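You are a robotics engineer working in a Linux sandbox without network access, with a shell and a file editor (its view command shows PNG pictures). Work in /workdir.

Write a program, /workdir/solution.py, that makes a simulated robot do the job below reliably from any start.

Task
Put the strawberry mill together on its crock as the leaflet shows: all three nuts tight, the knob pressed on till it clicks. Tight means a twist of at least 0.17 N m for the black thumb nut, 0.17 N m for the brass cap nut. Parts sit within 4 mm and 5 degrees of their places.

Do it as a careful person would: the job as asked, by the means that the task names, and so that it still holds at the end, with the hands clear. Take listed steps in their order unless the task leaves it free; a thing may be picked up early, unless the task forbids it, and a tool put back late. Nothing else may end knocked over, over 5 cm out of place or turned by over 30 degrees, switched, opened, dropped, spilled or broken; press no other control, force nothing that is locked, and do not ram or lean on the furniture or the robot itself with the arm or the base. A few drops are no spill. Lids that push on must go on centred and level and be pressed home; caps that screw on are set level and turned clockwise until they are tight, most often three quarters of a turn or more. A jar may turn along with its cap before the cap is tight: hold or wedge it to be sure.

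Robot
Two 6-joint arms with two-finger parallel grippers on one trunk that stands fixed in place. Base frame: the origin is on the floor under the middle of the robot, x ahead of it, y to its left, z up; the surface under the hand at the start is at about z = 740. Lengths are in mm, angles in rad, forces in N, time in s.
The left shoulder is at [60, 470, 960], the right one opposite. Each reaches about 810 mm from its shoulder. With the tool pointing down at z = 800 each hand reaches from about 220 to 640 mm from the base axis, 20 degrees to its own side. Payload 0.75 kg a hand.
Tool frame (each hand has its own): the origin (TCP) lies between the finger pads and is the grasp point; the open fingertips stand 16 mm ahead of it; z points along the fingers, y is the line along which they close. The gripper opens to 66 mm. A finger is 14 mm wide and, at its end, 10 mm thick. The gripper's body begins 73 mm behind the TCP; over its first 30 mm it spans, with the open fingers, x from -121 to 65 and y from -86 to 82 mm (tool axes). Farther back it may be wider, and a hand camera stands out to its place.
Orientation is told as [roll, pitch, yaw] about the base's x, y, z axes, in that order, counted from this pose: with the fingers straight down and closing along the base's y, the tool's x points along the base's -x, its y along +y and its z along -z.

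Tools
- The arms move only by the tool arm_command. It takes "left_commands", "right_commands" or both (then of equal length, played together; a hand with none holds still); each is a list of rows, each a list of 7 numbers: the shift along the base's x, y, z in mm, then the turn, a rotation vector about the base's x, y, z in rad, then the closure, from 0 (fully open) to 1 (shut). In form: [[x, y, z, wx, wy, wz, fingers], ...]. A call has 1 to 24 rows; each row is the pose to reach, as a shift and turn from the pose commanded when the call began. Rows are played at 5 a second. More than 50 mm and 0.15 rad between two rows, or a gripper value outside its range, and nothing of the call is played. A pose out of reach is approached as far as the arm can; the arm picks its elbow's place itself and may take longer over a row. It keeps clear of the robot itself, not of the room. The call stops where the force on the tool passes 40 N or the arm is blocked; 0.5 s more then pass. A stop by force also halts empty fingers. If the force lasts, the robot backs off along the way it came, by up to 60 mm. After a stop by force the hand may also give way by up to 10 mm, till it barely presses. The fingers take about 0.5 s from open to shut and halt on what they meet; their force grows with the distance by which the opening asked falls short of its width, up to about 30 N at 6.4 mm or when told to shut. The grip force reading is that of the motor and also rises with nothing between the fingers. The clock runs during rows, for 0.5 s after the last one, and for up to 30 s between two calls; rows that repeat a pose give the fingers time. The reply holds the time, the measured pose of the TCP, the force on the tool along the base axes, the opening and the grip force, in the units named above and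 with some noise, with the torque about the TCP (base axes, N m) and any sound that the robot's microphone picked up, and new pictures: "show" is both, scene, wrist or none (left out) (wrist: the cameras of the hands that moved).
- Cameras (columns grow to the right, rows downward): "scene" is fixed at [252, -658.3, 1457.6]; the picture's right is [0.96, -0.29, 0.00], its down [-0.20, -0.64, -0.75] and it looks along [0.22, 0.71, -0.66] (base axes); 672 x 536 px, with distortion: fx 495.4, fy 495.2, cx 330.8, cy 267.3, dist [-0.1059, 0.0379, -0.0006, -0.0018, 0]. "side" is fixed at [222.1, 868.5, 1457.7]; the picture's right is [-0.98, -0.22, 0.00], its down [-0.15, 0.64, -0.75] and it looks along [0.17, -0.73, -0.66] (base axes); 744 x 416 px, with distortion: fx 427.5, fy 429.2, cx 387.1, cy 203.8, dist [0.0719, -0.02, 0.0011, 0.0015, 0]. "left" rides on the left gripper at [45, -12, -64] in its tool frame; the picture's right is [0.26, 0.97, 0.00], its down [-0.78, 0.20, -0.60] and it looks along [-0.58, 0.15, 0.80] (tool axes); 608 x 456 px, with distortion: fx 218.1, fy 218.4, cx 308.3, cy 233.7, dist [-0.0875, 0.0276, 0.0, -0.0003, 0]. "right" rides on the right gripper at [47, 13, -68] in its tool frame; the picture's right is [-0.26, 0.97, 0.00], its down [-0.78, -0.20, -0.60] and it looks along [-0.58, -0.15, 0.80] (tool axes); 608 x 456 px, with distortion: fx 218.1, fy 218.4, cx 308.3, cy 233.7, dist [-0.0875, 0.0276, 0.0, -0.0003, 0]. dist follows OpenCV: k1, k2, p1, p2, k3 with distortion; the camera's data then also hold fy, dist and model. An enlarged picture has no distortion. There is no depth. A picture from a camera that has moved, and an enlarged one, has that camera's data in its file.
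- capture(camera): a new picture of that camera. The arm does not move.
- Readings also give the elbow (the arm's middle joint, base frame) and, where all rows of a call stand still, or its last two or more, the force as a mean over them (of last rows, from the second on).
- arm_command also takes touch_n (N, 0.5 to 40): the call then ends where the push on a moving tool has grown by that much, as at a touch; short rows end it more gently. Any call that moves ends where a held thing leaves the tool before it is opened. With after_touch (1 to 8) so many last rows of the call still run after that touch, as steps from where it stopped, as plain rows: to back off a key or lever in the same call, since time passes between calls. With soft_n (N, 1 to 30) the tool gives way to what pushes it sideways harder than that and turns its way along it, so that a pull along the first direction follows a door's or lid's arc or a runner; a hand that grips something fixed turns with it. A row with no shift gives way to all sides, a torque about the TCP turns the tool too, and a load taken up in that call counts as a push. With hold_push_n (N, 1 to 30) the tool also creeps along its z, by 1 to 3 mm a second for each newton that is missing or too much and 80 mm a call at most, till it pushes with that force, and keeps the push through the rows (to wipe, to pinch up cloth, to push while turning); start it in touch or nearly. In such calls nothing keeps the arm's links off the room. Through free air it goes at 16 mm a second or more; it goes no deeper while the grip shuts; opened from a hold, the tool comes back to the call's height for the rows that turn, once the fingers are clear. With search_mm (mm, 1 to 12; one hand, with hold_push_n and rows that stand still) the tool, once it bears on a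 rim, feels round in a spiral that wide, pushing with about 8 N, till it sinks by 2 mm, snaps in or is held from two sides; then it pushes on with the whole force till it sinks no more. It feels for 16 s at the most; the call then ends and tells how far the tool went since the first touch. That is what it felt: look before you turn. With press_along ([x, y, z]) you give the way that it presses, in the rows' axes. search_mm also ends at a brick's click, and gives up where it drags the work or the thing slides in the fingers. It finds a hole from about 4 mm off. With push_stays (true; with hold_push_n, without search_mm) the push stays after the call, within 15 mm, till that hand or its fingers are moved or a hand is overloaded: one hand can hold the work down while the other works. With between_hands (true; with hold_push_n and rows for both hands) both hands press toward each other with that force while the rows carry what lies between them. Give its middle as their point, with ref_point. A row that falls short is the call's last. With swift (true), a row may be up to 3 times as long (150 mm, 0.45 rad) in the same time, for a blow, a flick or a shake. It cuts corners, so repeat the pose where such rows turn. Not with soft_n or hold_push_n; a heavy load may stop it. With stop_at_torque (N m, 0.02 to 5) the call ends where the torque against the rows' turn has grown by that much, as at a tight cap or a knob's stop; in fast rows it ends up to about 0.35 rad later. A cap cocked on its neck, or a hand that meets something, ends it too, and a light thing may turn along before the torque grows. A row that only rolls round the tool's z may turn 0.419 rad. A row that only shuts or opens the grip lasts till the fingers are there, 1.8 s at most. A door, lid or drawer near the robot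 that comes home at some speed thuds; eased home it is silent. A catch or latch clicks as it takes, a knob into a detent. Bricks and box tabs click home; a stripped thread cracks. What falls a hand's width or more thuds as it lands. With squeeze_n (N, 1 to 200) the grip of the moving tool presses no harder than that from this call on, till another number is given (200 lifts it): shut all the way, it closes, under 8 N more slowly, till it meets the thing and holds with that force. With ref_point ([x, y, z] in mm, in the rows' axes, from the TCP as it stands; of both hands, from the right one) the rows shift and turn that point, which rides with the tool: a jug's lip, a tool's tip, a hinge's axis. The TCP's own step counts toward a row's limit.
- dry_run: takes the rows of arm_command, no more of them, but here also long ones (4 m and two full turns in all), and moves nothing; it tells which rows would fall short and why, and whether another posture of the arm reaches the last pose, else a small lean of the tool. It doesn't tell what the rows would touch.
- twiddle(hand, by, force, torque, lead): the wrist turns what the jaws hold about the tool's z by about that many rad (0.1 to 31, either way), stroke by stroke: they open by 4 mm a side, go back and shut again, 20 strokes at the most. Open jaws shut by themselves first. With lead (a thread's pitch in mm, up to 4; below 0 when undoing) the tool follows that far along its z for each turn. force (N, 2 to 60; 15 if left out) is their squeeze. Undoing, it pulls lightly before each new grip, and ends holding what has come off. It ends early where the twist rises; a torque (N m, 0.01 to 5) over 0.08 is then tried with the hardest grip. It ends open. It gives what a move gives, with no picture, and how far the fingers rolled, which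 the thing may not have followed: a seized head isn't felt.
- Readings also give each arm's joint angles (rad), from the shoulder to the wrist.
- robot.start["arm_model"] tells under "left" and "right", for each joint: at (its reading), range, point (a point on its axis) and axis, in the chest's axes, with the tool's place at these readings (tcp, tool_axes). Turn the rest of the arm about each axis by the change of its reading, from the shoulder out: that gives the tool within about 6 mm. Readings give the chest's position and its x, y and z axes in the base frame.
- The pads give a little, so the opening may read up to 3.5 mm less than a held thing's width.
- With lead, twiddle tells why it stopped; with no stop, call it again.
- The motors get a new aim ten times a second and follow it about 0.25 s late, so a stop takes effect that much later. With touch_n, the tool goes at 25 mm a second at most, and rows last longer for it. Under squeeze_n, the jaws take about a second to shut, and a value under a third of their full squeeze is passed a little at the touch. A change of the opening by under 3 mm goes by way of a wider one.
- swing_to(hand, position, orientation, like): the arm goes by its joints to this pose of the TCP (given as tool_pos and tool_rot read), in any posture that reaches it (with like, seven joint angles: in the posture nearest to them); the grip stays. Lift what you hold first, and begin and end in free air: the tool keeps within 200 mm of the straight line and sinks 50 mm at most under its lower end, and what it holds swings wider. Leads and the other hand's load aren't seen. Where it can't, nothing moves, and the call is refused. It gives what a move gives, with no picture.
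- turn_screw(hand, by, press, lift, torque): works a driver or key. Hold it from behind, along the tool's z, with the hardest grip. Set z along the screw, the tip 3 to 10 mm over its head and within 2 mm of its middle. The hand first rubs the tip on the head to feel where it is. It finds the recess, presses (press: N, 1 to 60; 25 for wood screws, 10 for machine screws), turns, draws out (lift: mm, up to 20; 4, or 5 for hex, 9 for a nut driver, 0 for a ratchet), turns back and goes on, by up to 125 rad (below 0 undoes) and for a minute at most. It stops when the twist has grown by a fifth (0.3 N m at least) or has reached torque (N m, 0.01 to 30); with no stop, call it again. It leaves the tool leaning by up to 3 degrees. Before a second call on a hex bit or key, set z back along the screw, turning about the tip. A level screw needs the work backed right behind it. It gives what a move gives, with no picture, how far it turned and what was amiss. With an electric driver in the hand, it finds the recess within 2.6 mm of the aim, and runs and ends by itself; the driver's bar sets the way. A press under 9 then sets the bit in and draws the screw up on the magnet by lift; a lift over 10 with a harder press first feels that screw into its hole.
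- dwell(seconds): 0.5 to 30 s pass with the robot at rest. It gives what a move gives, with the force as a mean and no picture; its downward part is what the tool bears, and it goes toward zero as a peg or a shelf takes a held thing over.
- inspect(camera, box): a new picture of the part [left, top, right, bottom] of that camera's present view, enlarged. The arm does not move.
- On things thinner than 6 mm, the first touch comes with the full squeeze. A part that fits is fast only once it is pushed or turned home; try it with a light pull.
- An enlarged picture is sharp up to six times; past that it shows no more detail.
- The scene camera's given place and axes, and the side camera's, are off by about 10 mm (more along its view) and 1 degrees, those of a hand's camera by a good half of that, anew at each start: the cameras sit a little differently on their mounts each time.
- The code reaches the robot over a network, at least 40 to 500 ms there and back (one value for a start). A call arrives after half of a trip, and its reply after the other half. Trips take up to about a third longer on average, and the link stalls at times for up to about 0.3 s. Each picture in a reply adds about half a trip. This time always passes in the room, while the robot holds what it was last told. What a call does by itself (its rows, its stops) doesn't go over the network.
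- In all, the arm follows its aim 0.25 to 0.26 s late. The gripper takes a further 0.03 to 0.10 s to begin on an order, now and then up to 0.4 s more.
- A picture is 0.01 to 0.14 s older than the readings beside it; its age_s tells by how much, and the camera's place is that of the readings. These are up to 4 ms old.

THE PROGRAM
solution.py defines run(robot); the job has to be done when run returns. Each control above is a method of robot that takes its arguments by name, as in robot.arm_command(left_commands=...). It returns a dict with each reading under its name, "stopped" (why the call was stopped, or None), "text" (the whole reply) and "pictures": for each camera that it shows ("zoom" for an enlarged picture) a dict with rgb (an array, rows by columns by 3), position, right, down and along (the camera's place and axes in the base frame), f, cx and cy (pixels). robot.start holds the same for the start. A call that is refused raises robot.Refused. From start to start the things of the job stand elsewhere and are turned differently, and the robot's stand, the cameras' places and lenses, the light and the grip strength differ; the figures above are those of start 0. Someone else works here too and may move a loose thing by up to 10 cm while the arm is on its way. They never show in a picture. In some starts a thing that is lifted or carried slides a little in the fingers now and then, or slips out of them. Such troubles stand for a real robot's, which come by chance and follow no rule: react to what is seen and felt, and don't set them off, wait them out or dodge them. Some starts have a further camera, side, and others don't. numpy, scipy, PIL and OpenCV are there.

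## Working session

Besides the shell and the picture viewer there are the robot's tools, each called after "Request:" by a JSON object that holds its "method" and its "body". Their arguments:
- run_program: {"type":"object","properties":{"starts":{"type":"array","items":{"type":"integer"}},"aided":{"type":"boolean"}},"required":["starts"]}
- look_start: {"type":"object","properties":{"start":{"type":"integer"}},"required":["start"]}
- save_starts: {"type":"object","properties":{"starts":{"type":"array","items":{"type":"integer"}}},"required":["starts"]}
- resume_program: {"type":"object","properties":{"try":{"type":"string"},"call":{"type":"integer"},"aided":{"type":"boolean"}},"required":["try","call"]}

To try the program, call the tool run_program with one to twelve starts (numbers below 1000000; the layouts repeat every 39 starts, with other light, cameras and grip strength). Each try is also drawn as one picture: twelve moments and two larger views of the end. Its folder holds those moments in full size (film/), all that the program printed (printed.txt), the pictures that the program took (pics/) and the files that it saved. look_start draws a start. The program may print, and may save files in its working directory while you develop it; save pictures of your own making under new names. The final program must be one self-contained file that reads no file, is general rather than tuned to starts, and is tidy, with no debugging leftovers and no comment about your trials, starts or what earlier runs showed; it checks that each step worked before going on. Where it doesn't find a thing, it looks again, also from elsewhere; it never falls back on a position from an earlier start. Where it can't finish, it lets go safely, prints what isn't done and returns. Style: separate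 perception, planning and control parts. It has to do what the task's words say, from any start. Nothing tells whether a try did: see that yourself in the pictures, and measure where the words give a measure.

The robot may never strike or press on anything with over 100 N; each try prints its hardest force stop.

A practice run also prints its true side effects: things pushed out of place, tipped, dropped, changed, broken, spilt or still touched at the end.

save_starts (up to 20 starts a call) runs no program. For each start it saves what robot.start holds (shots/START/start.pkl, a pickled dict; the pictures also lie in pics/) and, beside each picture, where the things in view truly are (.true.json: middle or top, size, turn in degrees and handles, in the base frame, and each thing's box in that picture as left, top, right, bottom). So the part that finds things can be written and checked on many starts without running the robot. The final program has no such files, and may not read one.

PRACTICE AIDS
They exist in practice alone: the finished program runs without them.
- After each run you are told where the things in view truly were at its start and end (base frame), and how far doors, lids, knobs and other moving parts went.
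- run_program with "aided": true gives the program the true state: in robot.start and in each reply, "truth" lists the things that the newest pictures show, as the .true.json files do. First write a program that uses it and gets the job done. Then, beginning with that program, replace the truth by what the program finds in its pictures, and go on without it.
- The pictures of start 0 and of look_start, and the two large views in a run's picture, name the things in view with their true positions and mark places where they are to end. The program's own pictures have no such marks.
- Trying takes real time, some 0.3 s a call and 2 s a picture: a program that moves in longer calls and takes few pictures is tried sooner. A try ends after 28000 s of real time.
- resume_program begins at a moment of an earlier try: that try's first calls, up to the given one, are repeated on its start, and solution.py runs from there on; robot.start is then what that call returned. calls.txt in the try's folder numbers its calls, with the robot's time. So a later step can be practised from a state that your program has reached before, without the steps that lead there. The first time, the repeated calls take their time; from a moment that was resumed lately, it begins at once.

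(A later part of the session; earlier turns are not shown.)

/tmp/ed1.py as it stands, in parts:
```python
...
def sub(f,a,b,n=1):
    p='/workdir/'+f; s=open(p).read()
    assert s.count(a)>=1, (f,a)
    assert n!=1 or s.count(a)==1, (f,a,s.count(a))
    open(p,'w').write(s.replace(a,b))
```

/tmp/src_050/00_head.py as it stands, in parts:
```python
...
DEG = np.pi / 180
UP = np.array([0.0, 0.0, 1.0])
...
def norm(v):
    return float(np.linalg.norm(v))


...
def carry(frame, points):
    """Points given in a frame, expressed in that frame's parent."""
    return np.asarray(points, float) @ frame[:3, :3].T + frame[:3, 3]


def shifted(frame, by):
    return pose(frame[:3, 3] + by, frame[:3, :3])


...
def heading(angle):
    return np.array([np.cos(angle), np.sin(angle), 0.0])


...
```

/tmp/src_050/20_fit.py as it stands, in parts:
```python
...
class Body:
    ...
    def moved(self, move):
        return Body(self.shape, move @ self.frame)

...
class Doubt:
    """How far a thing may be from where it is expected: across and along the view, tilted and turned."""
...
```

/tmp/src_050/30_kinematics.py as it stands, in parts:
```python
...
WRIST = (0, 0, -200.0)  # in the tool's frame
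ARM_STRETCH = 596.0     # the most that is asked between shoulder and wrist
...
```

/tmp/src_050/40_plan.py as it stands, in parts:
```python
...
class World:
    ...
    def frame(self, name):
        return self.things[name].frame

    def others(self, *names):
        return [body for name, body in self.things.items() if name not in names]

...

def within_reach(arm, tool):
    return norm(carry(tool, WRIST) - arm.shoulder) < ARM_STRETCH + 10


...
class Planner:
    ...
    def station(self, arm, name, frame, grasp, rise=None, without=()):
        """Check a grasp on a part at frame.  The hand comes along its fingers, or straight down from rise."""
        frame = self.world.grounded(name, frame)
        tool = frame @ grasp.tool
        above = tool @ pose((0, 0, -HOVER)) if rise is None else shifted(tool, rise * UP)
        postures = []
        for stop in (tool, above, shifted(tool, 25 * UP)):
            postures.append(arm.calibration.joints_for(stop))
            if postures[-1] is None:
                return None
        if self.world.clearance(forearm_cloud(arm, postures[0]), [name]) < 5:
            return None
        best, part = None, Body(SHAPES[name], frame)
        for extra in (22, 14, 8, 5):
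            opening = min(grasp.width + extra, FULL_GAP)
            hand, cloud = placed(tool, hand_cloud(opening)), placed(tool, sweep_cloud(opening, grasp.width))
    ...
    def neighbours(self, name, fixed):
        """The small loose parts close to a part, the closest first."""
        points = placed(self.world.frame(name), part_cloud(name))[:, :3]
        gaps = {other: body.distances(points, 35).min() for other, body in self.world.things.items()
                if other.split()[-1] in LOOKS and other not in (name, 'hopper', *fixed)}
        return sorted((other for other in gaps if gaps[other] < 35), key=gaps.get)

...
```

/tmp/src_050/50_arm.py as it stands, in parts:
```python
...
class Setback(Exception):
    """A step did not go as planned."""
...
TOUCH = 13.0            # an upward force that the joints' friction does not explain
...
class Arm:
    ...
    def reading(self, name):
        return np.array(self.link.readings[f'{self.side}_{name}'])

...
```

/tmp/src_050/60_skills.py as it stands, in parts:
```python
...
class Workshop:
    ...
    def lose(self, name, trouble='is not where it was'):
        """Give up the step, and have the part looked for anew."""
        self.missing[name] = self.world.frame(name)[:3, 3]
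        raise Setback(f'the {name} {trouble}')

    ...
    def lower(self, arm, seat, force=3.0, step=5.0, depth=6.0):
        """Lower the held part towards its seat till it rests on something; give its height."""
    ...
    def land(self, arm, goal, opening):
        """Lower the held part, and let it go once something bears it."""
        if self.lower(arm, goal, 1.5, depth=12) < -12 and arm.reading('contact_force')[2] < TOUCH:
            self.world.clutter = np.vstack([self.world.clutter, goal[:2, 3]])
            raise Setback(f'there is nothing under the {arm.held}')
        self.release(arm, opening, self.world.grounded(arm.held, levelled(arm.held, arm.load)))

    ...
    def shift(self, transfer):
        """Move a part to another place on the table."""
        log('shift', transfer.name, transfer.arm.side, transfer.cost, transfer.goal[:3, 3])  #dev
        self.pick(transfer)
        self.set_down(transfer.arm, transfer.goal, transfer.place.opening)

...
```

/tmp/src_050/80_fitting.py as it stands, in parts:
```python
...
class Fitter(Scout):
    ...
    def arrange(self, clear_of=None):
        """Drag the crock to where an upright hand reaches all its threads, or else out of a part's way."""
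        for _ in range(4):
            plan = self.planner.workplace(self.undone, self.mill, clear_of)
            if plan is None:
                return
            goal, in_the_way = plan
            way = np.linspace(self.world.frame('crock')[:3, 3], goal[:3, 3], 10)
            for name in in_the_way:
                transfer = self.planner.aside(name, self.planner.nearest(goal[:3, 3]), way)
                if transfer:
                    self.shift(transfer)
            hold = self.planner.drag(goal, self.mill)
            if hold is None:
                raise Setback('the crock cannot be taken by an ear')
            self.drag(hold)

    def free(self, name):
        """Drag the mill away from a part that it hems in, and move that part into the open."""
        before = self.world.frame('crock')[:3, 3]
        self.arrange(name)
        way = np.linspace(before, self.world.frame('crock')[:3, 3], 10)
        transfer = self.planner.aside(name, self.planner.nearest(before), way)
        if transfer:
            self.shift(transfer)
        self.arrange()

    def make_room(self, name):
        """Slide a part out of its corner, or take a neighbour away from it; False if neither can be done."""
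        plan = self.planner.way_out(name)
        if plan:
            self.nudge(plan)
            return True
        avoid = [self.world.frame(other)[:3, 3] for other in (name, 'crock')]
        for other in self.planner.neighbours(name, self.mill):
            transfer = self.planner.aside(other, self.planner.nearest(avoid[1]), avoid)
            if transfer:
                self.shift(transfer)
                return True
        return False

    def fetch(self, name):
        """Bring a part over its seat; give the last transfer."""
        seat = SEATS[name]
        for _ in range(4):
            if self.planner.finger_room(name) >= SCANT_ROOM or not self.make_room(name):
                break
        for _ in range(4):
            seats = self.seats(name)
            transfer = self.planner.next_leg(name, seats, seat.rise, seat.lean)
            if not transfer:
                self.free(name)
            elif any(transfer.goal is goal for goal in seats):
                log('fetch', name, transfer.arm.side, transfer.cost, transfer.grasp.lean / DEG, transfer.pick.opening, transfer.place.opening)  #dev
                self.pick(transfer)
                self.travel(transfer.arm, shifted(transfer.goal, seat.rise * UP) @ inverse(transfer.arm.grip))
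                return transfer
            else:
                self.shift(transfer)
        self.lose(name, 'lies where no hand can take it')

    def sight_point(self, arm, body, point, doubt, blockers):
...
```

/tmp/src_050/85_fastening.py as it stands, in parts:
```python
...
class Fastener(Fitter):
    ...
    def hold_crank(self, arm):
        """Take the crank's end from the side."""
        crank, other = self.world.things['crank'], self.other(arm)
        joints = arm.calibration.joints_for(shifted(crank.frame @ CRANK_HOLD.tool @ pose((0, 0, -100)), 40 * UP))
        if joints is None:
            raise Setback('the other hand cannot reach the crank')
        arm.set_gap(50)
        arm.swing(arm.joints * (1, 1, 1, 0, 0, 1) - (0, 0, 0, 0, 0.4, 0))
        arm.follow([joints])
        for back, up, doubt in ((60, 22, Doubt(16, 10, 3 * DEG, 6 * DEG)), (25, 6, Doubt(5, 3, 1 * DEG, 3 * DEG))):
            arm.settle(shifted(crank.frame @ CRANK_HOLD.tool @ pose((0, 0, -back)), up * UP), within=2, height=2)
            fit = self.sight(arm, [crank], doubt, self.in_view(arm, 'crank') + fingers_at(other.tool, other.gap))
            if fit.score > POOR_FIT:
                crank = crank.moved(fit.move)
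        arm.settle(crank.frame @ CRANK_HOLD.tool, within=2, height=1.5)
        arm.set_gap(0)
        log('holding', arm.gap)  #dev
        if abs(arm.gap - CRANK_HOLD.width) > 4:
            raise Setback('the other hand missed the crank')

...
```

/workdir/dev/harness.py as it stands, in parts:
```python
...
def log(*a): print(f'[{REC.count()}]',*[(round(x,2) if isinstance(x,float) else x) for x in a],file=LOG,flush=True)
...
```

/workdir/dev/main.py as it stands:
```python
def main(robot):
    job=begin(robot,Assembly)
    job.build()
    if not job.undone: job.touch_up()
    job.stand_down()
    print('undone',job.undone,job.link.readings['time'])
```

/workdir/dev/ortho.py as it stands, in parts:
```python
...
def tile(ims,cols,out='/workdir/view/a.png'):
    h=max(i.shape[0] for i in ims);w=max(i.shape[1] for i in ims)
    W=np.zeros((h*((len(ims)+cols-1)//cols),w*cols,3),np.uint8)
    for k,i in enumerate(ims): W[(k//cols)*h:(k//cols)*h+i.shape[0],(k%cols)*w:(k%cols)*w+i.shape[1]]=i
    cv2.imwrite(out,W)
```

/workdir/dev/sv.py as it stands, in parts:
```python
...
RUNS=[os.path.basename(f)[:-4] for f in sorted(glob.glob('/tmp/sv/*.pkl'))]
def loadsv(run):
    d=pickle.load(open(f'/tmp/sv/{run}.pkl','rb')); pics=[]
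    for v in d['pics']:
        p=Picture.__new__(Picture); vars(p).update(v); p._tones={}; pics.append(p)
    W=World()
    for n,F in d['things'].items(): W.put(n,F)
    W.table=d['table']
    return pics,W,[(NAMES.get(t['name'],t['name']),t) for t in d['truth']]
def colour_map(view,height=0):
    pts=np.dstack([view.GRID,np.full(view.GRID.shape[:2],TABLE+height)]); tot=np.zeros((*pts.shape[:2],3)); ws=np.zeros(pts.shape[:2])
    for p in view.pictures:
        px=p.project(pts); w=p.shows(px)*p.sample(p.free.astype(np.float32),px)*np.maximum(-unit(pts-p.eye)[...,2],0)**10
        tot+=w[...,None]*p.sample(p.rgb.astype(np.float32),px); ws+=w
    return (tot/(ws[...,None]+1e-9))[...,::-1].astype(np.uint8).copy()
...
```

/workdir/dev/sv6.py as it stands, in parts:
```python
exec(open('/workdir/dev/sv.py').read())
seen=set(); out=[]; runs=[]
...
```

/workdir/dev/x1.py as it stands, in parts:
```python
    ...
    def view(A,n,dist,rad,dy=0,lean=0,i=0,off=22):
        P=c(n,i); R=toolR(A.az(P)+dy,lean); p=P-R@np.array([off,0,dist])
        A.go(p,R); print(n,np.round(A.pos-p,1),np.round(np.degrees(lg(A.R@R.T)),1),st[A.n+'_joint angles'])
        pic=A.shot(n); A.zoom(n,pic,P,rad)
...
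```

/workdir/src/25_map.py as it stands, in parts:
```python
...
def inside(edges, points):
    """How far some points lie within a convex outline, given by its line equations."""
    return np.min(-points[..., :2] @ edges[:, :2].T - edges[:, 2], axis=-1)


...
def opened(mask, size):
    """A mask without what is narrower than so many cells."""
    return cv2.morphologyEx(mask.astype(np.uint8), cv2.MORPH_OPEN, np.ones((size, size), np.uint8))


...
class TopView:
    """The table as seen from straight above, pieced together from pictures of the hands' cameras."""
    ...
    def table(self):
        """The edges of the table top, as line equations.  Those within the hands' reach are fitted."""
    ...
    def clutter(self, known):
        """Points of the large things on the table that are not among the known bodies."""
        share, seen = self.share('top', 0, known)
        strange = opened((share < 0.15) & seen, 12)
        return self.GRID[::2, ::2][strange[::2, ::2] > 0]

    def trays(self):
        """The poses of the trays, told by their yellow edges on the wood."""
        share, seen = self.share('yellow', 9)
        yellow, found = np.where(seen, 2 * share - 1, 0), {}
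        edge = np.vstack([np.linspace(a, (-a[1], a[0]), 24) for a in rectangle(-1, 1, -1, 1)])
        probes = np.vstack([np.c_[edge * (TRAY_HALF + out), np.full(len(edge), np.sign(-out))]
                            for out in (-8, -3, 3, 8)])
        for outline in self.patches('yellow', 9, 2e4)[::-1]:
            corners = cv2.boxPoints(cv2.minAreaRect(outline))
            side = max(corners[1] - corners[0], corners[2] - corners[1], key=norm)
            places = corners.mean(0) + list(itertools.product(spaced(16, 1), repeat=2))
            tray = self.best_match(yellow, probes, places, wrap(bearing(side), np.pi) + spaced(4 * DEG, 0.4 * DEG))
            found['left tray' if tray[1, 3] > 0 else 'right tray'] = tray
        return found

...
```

```bash
cd /workdir && cat > /tmp/e1.py <<'E'
exec(open('/tmp/ed1.py').read())
sub('src/85_fastening.py','((60, 22, Doubt(16, 10, 3 * DEG, 6 * DEG)), (25, 6, Doubt(5, 3, 1 * DEG, 3 * DEG)))','((60, 22, Doubt(6, 3, 1.5 * DEG, 3 * DEG)), (25, 6, Doubt(3, 2, 1 * DEG, 2 * DEG)))')
sub('src/60_skills.py','''        """Lower the held part, and let it go once something bears it."""
        if self.lower(arm, goal, 1.5, depth=12) < -12 and arm.reading('contact_force')[2] < TOUCH:
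            self.world.clutter = np.vstack([self.world.clutter, goal[:2, 3]])
            raise Setback(f'there is nothing under the {arm.held}')
''','''        """Lower the held part, and let it go once the table or a tray bears it."""
        height = self.lower(arm, goal, 1.5, depth=12)
        if height > 10 or (height < -12 and arm.reading('contact_force')[2] < TOUCH):
            around = [(goal[:3, 3] + 30 * heading(k * np.pi / 4))[:2] for k in range(8)]
            self.world.clutter = np.vstack([self.world.clutter, goal[:2, 3], around])
            raise Setback(f'the {arm.held} finds no level place to stand on')
''')
sub('src/40_plan.py','''        postures = []
        for stop in (tool, above, shifted(tool, 25 * UP)):
''','''        if rise is not None and not within_reach(arm, above, -5):
            return None
        postures = []
        for stop in (tool, above, shifted(tool, 25 * UP)):
''')
sub('src/40_plan.py','''def within_reach(arm, tool):
    return norm(carry(tool, WRIST) - arm.shoulder) < ARM_STRETCH + 10
''','''def within_reach(arm, tool, allowance=10):
    return norm(carry(tool, WRIST) - arm.shoulder) < ARM_STRETCH + allowance
''')
sub('src/80_fitting.py','''        """Drag the mill away from a part that it hems in, and move that part into the open."""''','''        """Drag the mill away from a part that it hems in, and move that part into the open; True if it was moved."""''')
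sub('src/80_fitting.py','''            self.shift(transfer)
        self.arrange()
''','''            self.shift(transfer)
        self.arrange()
        return transfer is not None
''')
sub('src/80_fitting.py','''            if not transfer:
                self.free(name)
''','''            if not transfer:
                if not (self.free(name) or self.make_room(name)):
                    break
''')
sub('src/80_fitting.py','''        self.lose(name, 'lies where no hand can take it')
''','''        self.missing.update({other: self.world.frame(other)[:3, 3] for other in self.planner.neighbours(name, self.mill)})
        self.lose(name, 'lies where no hand can take it')
''')
sub('src/25_map.py','''        """Points of the large things on the table that are not among the known bodies."""''','''        """Points of the things on the table that are not among the known bodies."""''')
sub('src/25_map.py','''strange = opened((share < 0.15) & seen, 12)''','''strange = opened((share < 0.25) & seen, 6)''')
E
python /tmp/e1.py; grep -h " down " runs/04[89]_*/log.txt runs/050_*/log.txt | wc -l
cat > dev/sv7.py <<'E'
exec(open('/workdir/dev/sv.py').read())
ims=[]
for run in RUNS[-24:]:
    pics,W,T=loadsv(run); view=TopView(pics); table=view.table(); im=colour_map(view)
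    C=view.clutter(W.others('left tray','right tray')); C=C[inside(table,C)>0]
    ij=((C-view.GRID[0,0])/view.CELL).round().astype(int)
    for a in(0,1):
        for b in(0,1): im[ij[:,0]+a,ij[:,1]+b]=(255,0,255)
    im=cv2.resize(im[30:],None,fx=.55,fy=.55,interpolation=cv2.INTER_AREA); cv2.putText(im,run[4:],(3,14),0,.5,(255,255,255),1); ims.append(im)
tile(ims,6)
E
python dev/sv7.py
python - <<'E'
import glob,re,numpy as np
H=[]
for f in glob.glob('/workdir/runs/04[789]_*/log.txt')+glob.glob('/workdir/runs/050_*/log.txt'):
    L=open(f).read().split('\n'); mode=None; last=None
    for l in L:
        if ' shift ' in l or ' fetch ' in l or 'workplace' in l or 'SETBACK' in l:
            if mode=='shift' and last: H.append((last,f[14:26],name))
            last=None
            if 'workplace' in l: mode=None
            else: mode='shift' if ' shift ' in l or 'SETBACK' in l else 'fetch'; name=l[:30]
        if '] down ' in l: last=float(l.split('[')[2].replace(']',' ').split()[2])
H.sort(); print(len(H),H[:3],H[-8:],np.percentile([h[0] for h in H],[10,50,90]))
E
```

```text
2499
231 [(-16.7, '050_start103', '[121] shift knob right 0.18 [ '), (-12.5, '050_start103', '[168] shift cap right 0.14 [ 3'), (-6.4, '048_start81/', '[491] shift second nut right 1')] [(2.0, '047_start41/', '[77] shift paddle left 0.12 [3'), (2.2, '047_start45/', '[145] SETBACK hopper the hoppe'), (2.3, '049_start85/', '[76] shift paddle left 0.24 [4'), (2.4, '049_start85/', '[650] SETBACK second nut the p'), (2.8, '049_start85/', '[688] SETBACK second nut the p'), (3.3, '049_start85/', '[894] shift crank left 4.54 [4'), (9.9, '047_start52/', '[623] shift crank right 0.39 ['), (28.3, '050_start103', '[185] SETBACK hopper there is ')] [-1.5 -0.4  1.1]
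```

View /workdir/view/a.png

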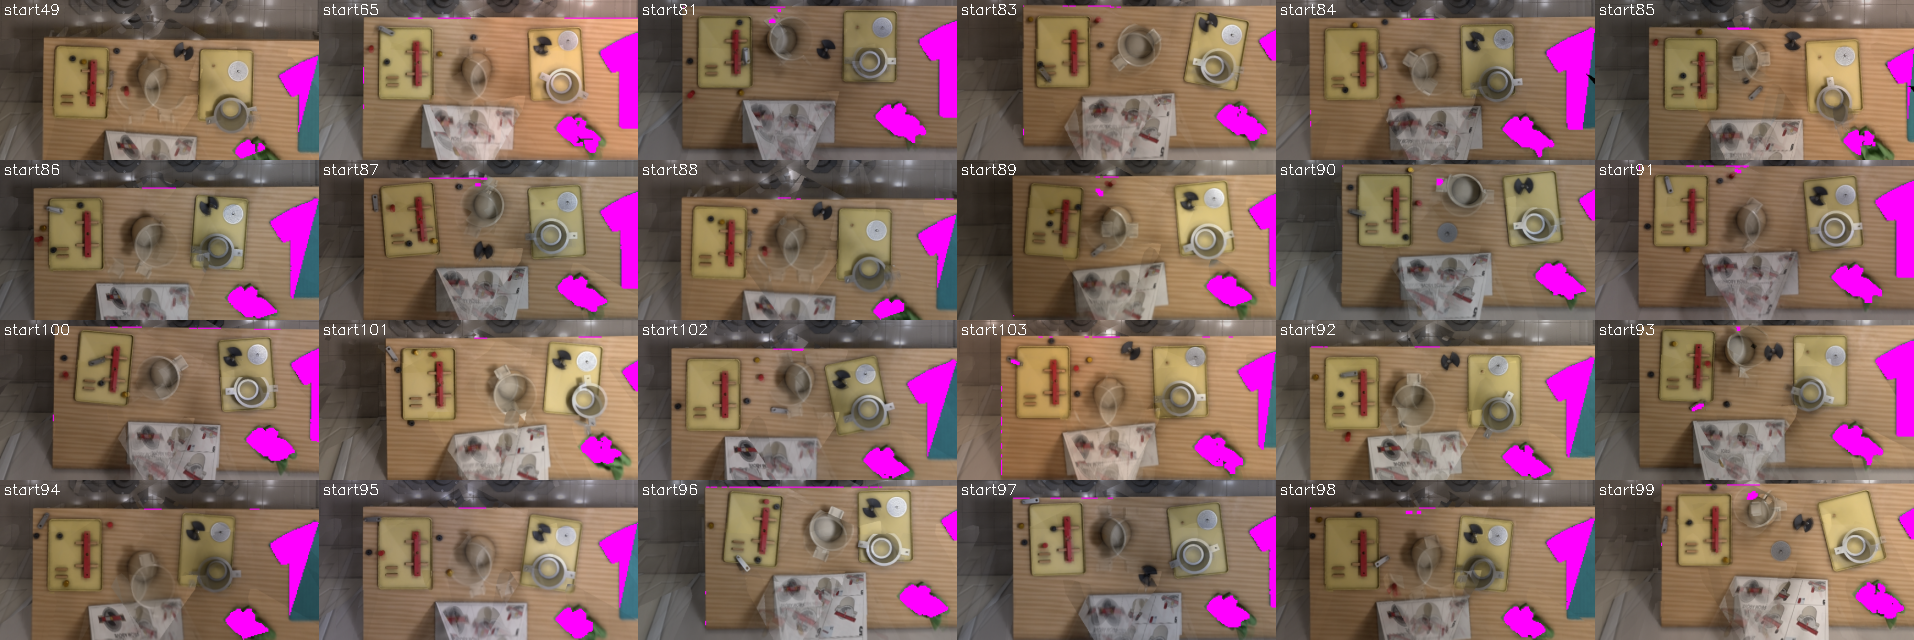

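```bash
cd /workdir && cat dev/build.sh; dev/build.sh; awk 'length>120' solution.py; dev/build.sh dev/harness.py dev/main.py; python -c "import ast;ast.parse(open('solution.py').read())"
```

```text
#!/bin/bash
# build.sh [dev driver ...]: without drivers, the final program (lines marked #dev are left out)
cd /workdir
if [ $# = 0 ]; then cat src/*.py | grep -v '#dev$' > solution.py; else cat src/*.py "$@" > solution.py; fi
python -m py_compile solution.py && wc -l solution.py
3104 solution.py
        self.missing.update({other: self.world.frame(other)[:3, 3] for other in self.planner.neighbours(name, self.mill)})
3237 solution.py
```

```bash
cd /workdir && cat > /tmp/e1.py <<'E'
exec(open('/tmp/ed1.py').read())
sub('src/80_fitting.py','''        self.missing.update({other: self.world.frame(other)[:3, 3] for other in self.planner.neighbours(name, self.mill)})
''','''        for other in self.planner.neighbours(name, self.mill):
            self.missing[other] = self.world.frame(other)[:3, 3]
''')
E
python /tmp/e1.py; dev/build.sh dev/harness.py dev/main.py
```

```text
3238 solution.py
```

Request:
{"method": "run_program", "body": {"starts": [103,104,105,117,118,119,120,121,122,123,124,125], "aided": true}}

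```text
start 103: the program ran to its end; ended at 1498 s after 939 calls; force stops 0; side effects: none; picture: runs/051_start103/film.png
truly, at the start (base frame, mm): stoneware crock middle [559.0, -10.0, 795.0], turned -8.0 degrees; mill hopper middle [574.0, 315.0, 775.0], turned -88.0 degrees; sieve disc middle [393.0, 380.0, 754.0], turned 110.0 degrees; mill paddle middle [367.0, 90.0, 773.0], turned 171.0 degrees; red bridge bar middle [505.0, -255.0, 759.0], turned 0.0 degrees; mill crank middle [410.0, -437.0, 764.0], turned 72.0 degrees; black thumb nut middle [559.0, -152.0, 747.0], turned 157.0 degrees; black thumb nut middle [322.0, -268.0, 747.0], turned -171.0 degrees; brass cap nut middle [407.0, -97.0, 748.0], turned -140.0 degrees; red crank knob middle [444.0, -155.0, 757.0], turned 63.0 degrees; yellow crank tray middle [505.0, -305.0, 748.0], turned -90.0 degrees
truly, at the end (base frame, mm): stoneware crock middle [378.0, -103.0, 795.0], turned -17.0 degrees; mill hopper middle [379.0, -105.0, 831.0], turned 163.0 degrees; sieve disc middle [380.0, -105.0, 813.0], turned -48.0 degrees; mill paddle middle [380.0, -105.0, 840.0], turned 103.0 degrees; red bridge bar middle [380.0, -105.0, 852.0], turned -17.0 degrees; mill crank middle [352.0, -96.0, 869.0], turned 162.0 degrees; black thumb nut middle [297.0, -79.0, 862.0], turned -173.0 degrees; black thumb nut middle [461.0, -130.0, 862.0], turned 158.0 degrees; brass cap nut middle [378.0, -104.0, 874.0], turned -137.0 degrees; red crank knob middle [325.0, -87.0, 881.0], turned -83.0 degrees; yellow hopper tray middle [504.0, 313.0, 749.0], turned -88.0 degrees; yellow crank tray middle [505.0, -305.0, 748.0], turned -90.0 degrees
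A setback on the way to the hopper: the knob is not where it was.
The nut is tight: it bore a twist of 0.29 N m.
The second nut is tight: it bore a twist of 0.31 N m.
The cap is tight: it bore a twist of 0.20 N m.
The knob has clicked home.
undone [] 1497.5

start 104: the program ran to its end; ended at 1689 s after 964 calls; force stops 0; side effects: none; picture: runs/051_start104/film.png
truly, at the start (base frame, mm): stoneware crock middle [529.0, 15.0, 795.0], turned 2.0 degrees; mill hopper middle [597.0, 398.0, 775.0], turned -115.0 degrees; sieve disc middle [404.0, 431.0, 754.0], turned 172.0 degrees; mill paddle middle [426.0, 316.0, 777.0], turned -87.0 degrees; red bridge bar middle [505.0, -255.0, 759.0], turned 0.0 degrees; mill crank middle [359.0, -397.0, 765.0], turned -116.0 degrees; black thumb nut middle [390.0, 1.0, 747.0], turned -157.0 degrees; black thumb nut middle [501.0, -391.0, 751.0], turned -2.0 degrees; brass cap nut middle [464.0, -152.0, 748.0], turned -11.0 degrees; red crank knob middle [438.0, -464.0, 757.0], turned 126.0 degrees; yellow crank tray middle [505.0, -305.0, 748.0], turned -90.0 degrees
truly, at the end (base frame, mm): stoneware crock middle [378.0, 155.0, 795.0], turned 10.0 degrees; mill hopper middle [380.0, 156.0, 831.0], turned -171.0 degrees; sieve disc middle [380.0, 156.0, 813.0], turned 92.0 degrees; mill paddle middle [379.0, 156.0, 840.0], turned -113.0 degrees; red bridge bar middle [379.0, 156.0, 852.0], turned 9.0 degrees; mill crank middle [351.0, 152.0, 869.0], turned -173.0 degrees; black thumb nut middle [295.0, 142.0, 862.0], turned -9.0 degrees; black thumb nut middle [465.0, 169.0, 862.0], turned 168.0 degrees; brass cap nut middle [378.0, 156.0, 874.0], turned -6.0 degrees; red crank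 knob middle [322.0, 148.0, 881.0], turned -48.0 degrees; yellow hopper tray middle [508.0, 377.0, 749.0], turned -87.0 degrees; yellow crank tray middle [505.0, -305.0, 748.0], turned -90.0 degrees
The nut is tight: it bore a twist of 0.30 N m.
The second nut is tight: it bore a twist of 0.36 N m.
The cap is tight: it bore a twist of 0.37 N m.
The knob has clicked home.
undone [] 1689.2

start 105: the program ran to its end; ended at 1687 s after 876 calls; force stops 0; side effects: none; picture: runs/051_start105/film.png
truly, at the start (base frame, mm): stoneware crock middle [396.0, -44.0, 795.0], turned 143.0 degrees; mill hopper middle [511.0, 340.0, 775.0], turned -77.0 degrees; sieve disc middle [357.0, 365.0, 754.0], turned 89.0 degrees; mill paddle middle [316.0, 240.0, 778.0], turned -111.0 degrees; red bridge bar middle [455.0, -255.0, 759.0], turned 0.0 degrees; mill crank middle [620.0, -81.0, 753.0], turned 83.0 degrees; black thumb nut middle [465.0, -210.0, 751.0], turned 64.0 degrees; black thumb nut middle [429.0, -371.0, 751.0], turned 56.0 degrees; brass cap nut middle [577.0, -374.0, 752.0], turned -20.0 degrees; red crank knob middle [426.0, -468.0, 757.0], turned 32.0 degrees; yellow crank tray middle [455.0, -305.0, 748.0], turned -90.0 degrees; yellow hopper tray middle [441.0, 309.0, 749.0], turned -91.0 degrees; mill leaflet middle [756.0, -32.0, 873.0], turned -91.0 degrees
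truly, at the end (base frame, mm): stoneware crock middle [336.0, -102.0, 795.0], turned 162.0 degrees; mill hopper middle [338.0, -103.0, 831.0], turned 162.0 degrees; sieve disc middle [339.0, -103.0, 813.0], turned -66.0 degrees; mill paddle middle [338.0, -103.0, 840.0], turned -135.0 degrees; red bridge bar middle [338.0, -103.0, 852.0], turned -19.0 degrees; mill crank middle [311.0, -95.0, 869.0], turned 163.0 degrees; black thumb nut middle [420.0, -130.0, 862.0], turned 162.0 degrees; black thumb nut middle [256.0, -76.0, 862.0], turned -121.0 degrees; brass cap nut middle [337.0, -103.0, 874.0], turned -135.0 degrees; red crank knob middle [284.0, -86.0, 881.0], turned -112.0 degrees; yellow hopper tray middle [441.0, 309.0, 749.0], turned -91.0 degrees; yellow crank tray middle [455.0, -305.0, 748.0], turned -90.0 degrees
The nut is tight: it bore a twist of 0.34 N m.
The second nut is tight: it bore a twist of 0.34 N m.
The cap is tight: it bore a twist of 0.21 N m.
The knob has clicked home.
undone [] 1686.5

start 117: the program ran to its end; ended at 1662 s after 1017 calls; force stops 0; side effects: none; picture: runs/051_start117/film.png
truly, at the start (base frame, mm): stoneware crock middle [507.0, 45.0, 795.0], turned 165.0 degrees; mill hopper middle [552.0, 467.0, 775.0], turned -95.0 degrees; sieve disc middle [369.0, 451.0, 754.0], turned 96.0 degrees; mill paddle middle [322.0, 53.0, 773.0], turned -3.0 degrees; red bridge bar middle [434.0, -213.0, 759.0], turned -1.0 degrees; mill crank middle [425.0, -318.0, 757.0], turned -93.0 degrees; black thumb nut middle [344.0, -103.0, 747.0], turned -62.0 degrees; black thumb nut middle [404.0, -167.0, 751.0], turned 153.0 degrees; brass cap nut middle [337.0, -21.0, 748.0], turned 6.0 degrees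; red crank knob middle [462.0, -93.0, 757.0], turned -96.0 degrees; yellow crank tray middle [433.0, -263.0, 748.0], turned -91.0 degrees; yellow hopper tray middle [459.0, 405.0, 749.0], turned -84.0 degrees
truly, at the end (base frame, mm): stoneware crock middle [421.0, 191.0, 795.0], turned -170.0 degrees; mill hopper middle [423.0, 191.0, 831.0], turned -170.0 degrees; sieve disc middle [424.0, 191.0, 813.0], turned 21.0 degrees; mill paddle middle [423.0, 191.0, 840.0], turned 135.0 degrees; red bridge bar middle [423.0, 190.0, 852.0], turned 10.0 degrees; mill crank middle [396.0, 184.0, 869.0], turned -166.0 degrees; black thumb nut middle [338.0, 176.0, 862.0], turned 138.0 degrees; black thumb nut middle [508.0, 206.0, 862.0], turned -71.0 degrees; brass cap nut middle [422.0, 191.0, 874.0], turned -134.0 degrees; red crank knob middle [368.0, 177.0, 881.0], turned 138.0 degrees; yellow hopper tray middle [459.0, 405.0, 749.0], turned -84.0 degrees; yellow crank tray middle [433.0, -263.0, 748.0], turned -91.0 degrees
A setback on the way to the bar: the bar slipped out of the fingers.
The nut is tight: it bore a twist of 0.37 N m.
The second nut is tight: it bore a twist of 0.35 N m.
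The cap is tight: it bore a twist of 0.34 N m.
The knob has clicked home.
undone [] 1661.5

start 118: the program ran to its end; ended at 1933 s after 1068 calls; force stops 0; side effects: none; picture: runs/051_start118/film.png
truly, at the start (base frame, mm): stoneware crock middle [573.0, 48.0, 795.0], turned -13.0 degrees; mill hopper middle [579.0, 278.0, 775.0], turned -178.0 degrees; sieve disc middle [407.0, 312.0, 754.0], turned -94.0 degrees; mill paddle middle [375.0, -37.0, 773.0], turned 12.0 degrees; red bridge bar middle [505.0, -255.0, 759.0], turned 0.0 degrees; mill crank middle [545.0, -158.0, 761.0], turned -117.0 degrees; black thumb nut middle [361.0, -203.0, 751.0], turned 86.0 degrees; black thumb nut middle [357.0, -462.0, 747.0], turned -163.0 degrees; brass cap nut middle [626.0, -144.0, 748.0], turned 124.0 degrees; red crank knob middle [447.0, -463.0, 757.0], turned -23.0 degrees; yellow crank tray middle [505.0, -305.0, 748.0], turned -90.0 degrees; yellow hopper tray middle [498.0, 319.0, 749.0], turned -84.0 degrees
truly, at the end (base frame, mm): stoneware crock middle [382.0, -97.0, 795.0], turned -15.0 degrees; mill hopper middle [384.0, -98.0, 831.0], turned 165.0 degrees; sieve disc middle [384.0, -99.0, 813.0], turned 133.0 degrees; mill paddle middle [383.0, -98.0, 840.0], turned 45.0 degrees; red bridge bar middle [383.0, -98.0, 852.0], turned -15.0 degrees; mill crank middle [356.0, -91.0, 869.0], turned 164.0 degrees; black thumb nut middle [468.0, -120.0, 862.0], turned -111.0 degrees; black thumb nut middle [301.0, -75.0, 862.0], turned -15.0 degrees; brass cap nut middle [382.0, -98.0, 874.0], turned 17.0 degrees; red crank knob middle [328.0, -83.0, 881.0], turned 160.0 degrees; yellow hopper tray middle [498.0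, 319.0, 749.0], turned -84.0 degrees; yellow crank tray middle [505.0, -305.0, 748.0], turned -90.0 degrees
The nut is tight: it bore a twist of 0.34 N m.
The second nut is tight: it bore a twist of 0.31 N m.
A setback on the way to the cap: the cap is not where it was.
The cap is tight: it bore a twist of 0.33 N m.
The knob has clicked home.
undone [] 1933.2

start 119: the program ran to its end; ended at 1606 s after 1005 calls; force stops 0; side effects: none; picture: runs/051_start119/film.png
truly, at the start (base frame, mm): stoneware crock middle [545.0, 156.0, 795.0], turned 105.0 degrees; mill hopper middle [533.0, 482.0, 775.0], turned -107.0 degrees; sieve disc middle [363.0, 539.0, 754.0], turned 88.0 degrees; mill paddle middle [309.0, 232.0, 773.0], turned 137.0 degrees; red bridge bar middle [440.0, -85.0, 759.0], turned 2.0 degrees; mill crank middle [294.0, -183.0, 765.0], turned 62.0 degrees; black thumb nut middle [339.0, -225.0, 751.0], turned 102.0 degrees; black thumb nut middle [419.0, -305.0, 747.0], turned -33.0 degrees; brass cap nut middle [408.0, 62.0, 748.0], turned -114.0 degrees; red crank knob middle [522.0, -36.0, 761.0], turned 94.0 degrees; yellow crank tray middle [442.0, -135.0, 748.0], turned -88.0 degrees; yellow hopper tray middle [446.0, 481.0, 749.0], turned -92.0 degrees; mill leaflet middle [763.0, 185.0, 873.0], turned -94.0 degrees
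truly, at the end (base frame, mm): stoneware crock middle [381.0, 218.0, 795.0], turned 104.0 degrees; mill hopper middle [380.0, 219.0, 831.0], turned -75.0 degrees; sieve disc middle [381.0, 219.0, 813.0], turned 11.0 degrees; mill paddle middle [380.0, 220.0, 840.0], turned -72.0 degrees; red bridge bar middle [380.0, 219.0, 852.0], turned -75.0 degrees; mill crank middle [373.0, 247.0, 870.0], turned 104.0 degrees; black thumb nut middle [358.0, 302.0, 862.0], turned -89.0 degrees; black thumb nut middle [402.0, 136.0, 862.0], turned -160.0 degrees; brass cap nut middle [380.0, 220.0, 874.0], turned 137.0 degrees; red crank knob middle [366.0, 275.0, 881.0], turned -4.0 degrees; yellow hopper tray middle [446.0, 481.0, 749.0], turned -92.0 degrees
The nut is tight: it bore a twist of 0.27 N m.
The second nut is tight: it bore a twist of 0.40 N m.
The cap is tight: it bore a twist of 0.27 N m.
The knob has clicked home.
undone [] 1605.8

start 120: the program ran to its end; ended at 1533 s after 980 calls; force stops 0; side effects: none; picture: runs/051_start120/film.png
truly, at the start (base frame, mm): stoneware crock middle [402.0, -48.0, 795.0], turned 46.0 degrees; mill hopper middle [502.0, 351.0, 775.0], turned -91.0 degrees; sieve disc middle [347.0, 408.0, 754.0], turned 89.0 degrees; mill paddle middle [444.0, 153.0, 773.0], turned 88.0 degrees; red bridge bar middle [455.0, -255.0, 759.0], turned 0.0 degrees; mill crank middle [473.0, -212.0, 764.0], turned 1.0 degrees; black thumb nut middle [498.0, -462.0, 747.0], turned 139.0 degrees; black thumb nut middle [324.0, -240.0, 751.0], turned 155.0 degrees; brass cap nut middle [639.0, -236.0, 748.0], turned 140.0 degrees; red crank knob middle [642.0, -453.0, 757.0], turned -43.0 degrees; yellow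 crank tray middle [455.0, -305.0, 748.0], turned -90.0 degrees; yellow hopper tray middle [432.0, 352.0, 749.0], turned -91.0 degrees
truly, at the end (base frame, mm): stoneware crock middle [330.0, -87.0, 795.0], turned -15.0 degrees; mill hopper middle [332.0, -88.0, 831.0], turned 166.0 degrees; sieve disc middle [331.0, -88.0, 813.0], turned 174.0 degrees; mill paddle middle [330.0, -88.0, 840.0], turned 167.0 degrees; red bridge bar middle [331.0, -88.0, 852.0], turned -14.0 degrees; mill crank middle [303.0, -81.0, 870.0], turned 164.0 degrees; black thumb nut middle [415.0, -109.0, 862.0], turned -93.0 degrees; black thumb nut middle [249.0, -66.0, 862.0], turned 93.0 degrees; brass cap nut middle [330.0, -88.0, 874.0], turned 78.0 degrees; red crank knob middle [276.0, -73.0, 881.0], turned 151.0 degrees; yellow hopper tray middle [432.0, 352.0, 749.0], turned -91.0 degrees; yellow crank tray middle [455.0, -305.0, 748.0], turned -90.0 degrees
The nut is tight: it bore a twist of 0.29 N m.
The second nut is tight: it bore a twist of 0.36 N m.
The cap is tight: it bore a twist of 0.27 N m.
A setback on the way to the knob: the fingers do not get to the knob.
The knob has clicked home.
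undone [] 1532.8

start 121: the program ran to its end; ended at 1690 s after 1034 calls; force stops 0; side effects: none; picture: runs/051_start121/film.png
truly, at the start (base frame, mm): stoneware crock middle [504.0, 98.0, 795.0], turned 93.0 degrees; mill hopper middle [525.0, 448.0, 775.0], turned -78.0 degrees; sieve disc middle [361.0, 468.0, 754.0], turned 102.0 degrees; mill paddle middle [368.0, 351.0, 777.0], turned 44.0 degrees; red bridge bar middle [455.0, -205.0, 759.0], turned 0.0 degrees; mill crank middle [352.0, -94.0, 753.0], turned 174.0 degrees; black thumb nut middle [599.0, -195.0, 751.0], turned -8.0 degrees; black thumb nut middle [362.0, -155.0, 751.0], turned -115.0 degrees; brass cap nut middle [265.0, -325.0, 748.0], turned -109.0 degrees; red crank knob middle [407.0, -43.0, 757.0], turned -118.0 degrees; yellow crank tray middle [455.0, -255.0, 748.0], turned -90.0 degrees
truly, at the end (base frame, mm): stoneware crock middle [354.0, 182.0, 795.0], turned 113.0 degrees; mill hopper middle [353.0, 180.0, 831.0], turned -67.0 degrees; sieve disc middle [354.0, 181.0, 813.0], turned 42.0 degrees; mill paddle middle [353.0, 182.0, 840.0], turned -124.0 degrees; red bridge bar middle [353.0, 181.0, 852.0], turned 113.0 degrees; mill crank middle [342.0, 207.0, 869.0], turned 114.0 degrees; black thumb nut middle [320.0, 260.0, 862.0], turned 162.0 degrees; black thumb nut middle [387.0, 101.0, 862.0], turned 90.0 degrees; brass cap nut middle [353.0, 183.0, 874.0], turned -139.0 degrees; red crank knob middle [330.0, 234.0, 881.0], turned 136.0 degrees; yellow hopper tray middle [456.0, 432.0, 749.0], turned -78.0 degrees; yellow crank tray middle [456.0, -255.0, 748.0], turned -90.0 degrees
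The nut is tight: it bore a twist of 0.32 N m.
The second nut is tight: it bore a twist of 0.33 N m.
The cap is tight: it bore a twist of 0.29 N m.
The knob has clicked home.
undone [] 1690.0

start 122: the program ran to its end; ended at 1551 s after 985 calls; force stops 0; side effects: none; picture: runs/051_start122/film.png
truly, at the start (base frame, mm): stoneware crock middle [421.0, 132.0, 795.0], turned 130.0 degrees; mill hopper middle [522.0, 465.0, 775.0], turned -101.0 degrees; sieve disc middle [381.0, 548.0, 754.0], turned 79.0 degrees; mill paddle middle [324.0, 443.0, 777.0], turned -125.0 degrees; red bridge bar middle [459.0, -166.0, 759.0], turned 1.0 degrees; mill crank middle [566.0, -295.0, 769.0], turned 36.0 degrees; black thumb nut middle [426.0, -46.0, 747.0], turned -4.0 degrees; black thumb nut middle [516.0, -318.0, 751.0], turned 8.0 degrees; brass cap nut middle [315.0, -366.0, 748.0], turned -17.0 degrees; red crank knob middle [319.0, -63.0, 757.0], turned 92.0 degrees; yellow crank tray middle [459.0, -216.0, 748.0], turned -90.0 degrees
truly, at the end (base frame, mm): stoneware crock middle [356.0, 201.0, 795.0], turned 129.0 degrees; mill hopper middle [355.0, 200.0, 831.0], turned -50.0 degrees; sieve disc middle [355.0, 200.0, 813.0], turned 28.0 degrees; mill paddle middle [354.0, 201.0, 840.0], turned -170.0 degrees; red bridge bar middle [354.0, 200.0, 852.0], turned 130.0 degrees; mill crank middle [336.0, 222.0, 869.0], turned 131.0 degrees; black thumb nut middle [301.0, 266.0, 862.0], turned 169.0 degrees; black thumb nut middle [410.0, 134.0, 862.0], turned -163.0 degrees; brass cap nut middle [354.0, 202.0, 874.0], turned 92.0 degrees; red crank knob middle [317.0, 244.0, 881.0], turned -38.0 degrees; yellow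 hopper tray middle [454.0, 478.0, 749.0], turned -101.0 degrees; yellow crank tray middle [459.0, -216.0, 748.0], turned -90.0 degrees
The nut is tight: it bore a twist of 0.37 N m.
The second nut is tight: it bore a twist of 0.33 N m.
The cap is tight: it bore a twist of 0.27 N m.
The knob has clicked home.
undone [] 1551.0

start 123: the program ran to its end; ended at 1655 s after 1004 calls; force stops 0; side effects: none; picture: runs/051_start123/film.png
truly, at the start (base frame, mm): stoneware crock middle [505.0, -33.0, 795.0], turned -122.0 degrees; mill hopper middle [589.0, 306.0, 775.0], turned 95.0 degrees; sieve disc middle [398.0, 334.0, 754.0], turned 156.0 degrees; mill paddle middle [405.0, 205.0, 777.0], turned -89.0 degrees; red bridge bar middle [505.0, -305.0, 759.0], turned 0.0 degrees; mill crank middle [491.0, -213.0, 760.0], turned -160.0 degrees; black thumb nut middle [622.0, -383.0, 751.0], turned -75.0 degrees; black thumb nut middle [318.0, -205.0, 747.0], turned -171.0 degrees; brass cap nut middle [331.0, -344.0, 748.0], turned 165.0 degrees; red crank knob middle [662.0, -146.0, 757.0], turned -92.0 degrees; yellow hopper tray middle [490.0, 263.0, 749.0], turned -89.0 degrees; yellow crank tray middle [505.0, -355.0, 748.0], turned -90.0 degrees
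truly, at the end (base frame, mm): stoneware crock middle [380.0, -122.0, 795.0], turned 156.0 degrees; mill hopper middle [382.0, -123.0, 831.0], turned -24.0 degrees; sieve disc middle [382.0, -124.0, 813.0], turned -171.0 degrees; mill paddle middle [381.0, -123.0, 840.0], turned -80.0 degrees; red bridge bar middle [382.0, -123.0, 852.0], turned -25.0 degrees; mill crank middle [355.0, -112.0, 869.0], turned 157.0 degrees; black thumb nut middle [460.0, -158.0, 862.0], turned 122.0 degrees; black thumb nut middle [304.0, -88.0, 862.0], turned 3.0 degrees; brass cap nut middle [380.0, -123.0, 874.0], turned 13.0 degrees; red crank knob middle [329.0, -101.0, 881.0], turned -104.0 degrees; yellow crank tray middle [505.0, -355.0, 748.0], turned -90.0 degrees; yellow hopper tray middle [488.0, 264.0, 749.0], turned -90.0 degrees
A setback on the way to the nut: the nut is not where it was.
The nut is tight: it bore a twist of 0.31 N m.
The second nut is tight: it bore a twist of 0.38 N m.
The cap is tight: it bore a twist of 0.30 N m.
The knob has clicked home.
undone [] 1655.0

start 124: the program ran to its end; ended at 478 s after 301 calls; force stops 0; side effects: none; picture: runs/051_start124/film.png
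truly, at the start (base frame, mm): stoneware crock middle [472.0, 14.0, 795.0], turned 94.0 degrees; mill hopper middle [660.0, 386.0, 775.0], turned 10.0 degrees; sieve disc middle [472.0, 439.0, 754.0], turned 93.0 degrees; mill paddle middle [406.0, 203.0, 773.0], turned 114.0 degrees; red bridge bar middle [555.0, -205.0, 759.0], turned 0.0 degrees; mill crank middle [640.0, 37.0, 753.0], turned 136.0 degrees; black thumb nut middle [565.0, -293.0, 751.0], turned 118.0 degrees; black thumb nut middle [585.0, -9.0, 747.0], turned 147.0 degrees; brass cap nut middle [367.0, -217.0, 748.0], turned 120.0 degrees; red crank knob middle [413.0, -417.0, 757.0], turned -19.0 degrees; yellow crank tray middle [555.0, -255.0, 748.0], turned -90.0 degrees
truly, at the end (base frame, mm): stoneware crock middle [430.0, 180.0, 795.0], turned 14.0 degrees; mill hopper middle [431.0, 180.0, 831.0], turned 15.0 degrees; sieve disc middle [480.0, 313.0, 755.0], turned -85.0 degrees; mill paddle middle [395.0, 554.0, 773.0], turned 30.0 degrees; red bridge bar middle [555.0, -205.0, 759.0], turned 0.0 degrees; mill crank middle [640.0, 37.0, 753.0], turned 136.0 degrees; black thumb nut middle [565.0, -293.0, 751.0], turned 118.0 degrees; black thumb nut middle [585.0, -9.0, 747.0], turned 147.0 degrees; brass cap nut middle [367.0, -217.0, 748.0], turned 120.0 degrees; red crank knob middle [413.0, -417.0, 757.0], turned -19.0 degrees; yellow hopper tray middle [559.0, 388.0, 749.0], turned -87.0 degrees; yellow crank tray middle [555.0, -255.0, 748.0], turned -90.0 degrees
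A setback on the way to the hopper: the paddle is not where it was.
A setback on the way to the sieve: the sieve slipped out of the fingers.
A setback on the way to the sieve: the sieve is not where it was.
A setback on the way to the sieve: the sieve is not where it was.
A setback on the way to the sieve: the sieve is not where it was.
A setback on the way to the sieve: the sieve is not where it was.
A setback on the way to the sieve: the sieve is not where it was.
A setback on the way to the sieve: the sieve is not where it was.
The mill is not finished. Not in place or not fast: sieve, paddle, bar, nut, second nut, crank, cap, knob.
undone ['sieve', 'paddle', 'bar', 'nut', 'second nut', 'crank', 'cap', 'knob'] 477.7

start 125: the program ran to its end; ended at 1500 s after 939 calls; force stops 0; side effects: none; picture: runs/051_start125/film.png
truly, at the start (base frame, mm): stoneware crock middle [548.0, -36.0, 795.0], turned -29.0 degrees; mill hopper middle [620.0, 289.0, 775.0], turned -95.0 degrees; sieve disc middle [470.0, 356.0, 754.0], turned 85.0 degrees; mill paddle middle [430.0, 246.0, 777.0], turned -117.0 degrees; red bridge bar middle [555.0, -305.0, 759.0], turned 0.0 degrees; mill crank middle [443.0, -450.0, 763.0], turned -106.0 degrees; black thumb nut middle [424.0, -335.0, 751.0], turned 148.0 degrees; black thumb nut middle [625.0, -455.0, 751.0], turned 7.0 degrees; brass cap nut middle [528.0, -502.0, 748.0], turned -87.0 degrees; red crank knob middle [576.0, -516.0, 757.0], turned 30.0 degrees; yellow crank tray middle [555.0, -355.0, 748.0], turned -90.0 degrees
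truly, at the end (base frame, mm): stoneware crock middle [424.0, -162.0, 795.0], turned -19.0 degrees; mill hopper middle [424.0, -163.0, 831.0], turned -19.0 degrees; sieve disc middle [423.0, -164.0, 813.0], turned 109.0 degrees; mill paddle middle [422.0, -164.0, 840.0], turned -17.0 degrees; red bridge bar middle [423.0, -164.0, 852.0], turned -20.0 degrees; mill crank middle [396.0, -156.0, 870.0], turned 162.0 degrees; black thumb nut middle [505.0, -192.0, 862.0], turned -46.0 degrees; black thumb nut middle [343.0, -135.0, 862.0], turned 93.0 degrees; brass cap nut middle [422.0, -164.0, 874.0], turned 45.0 degrees; red crank knob middle [368.0, -147.0, 881.0], turned -134.0 degrees; yellow crank tray middle [555.0, -355.0, 748.0], turned -90.0 degrees; yellow hopper tray middle [551.0, 294.0, 749.0], turned -95.0 degrees
A setback on the way to the hopper: the crock is not where it was.
The nut is tight: it bore a twist of 0.32 N m.
The second nut is tight: it bore a twist of 0.42 N m.
The cap is tight: it bore a twist of 0.23 N m.
The knob has clicked home.
undone [] 1500.4
```

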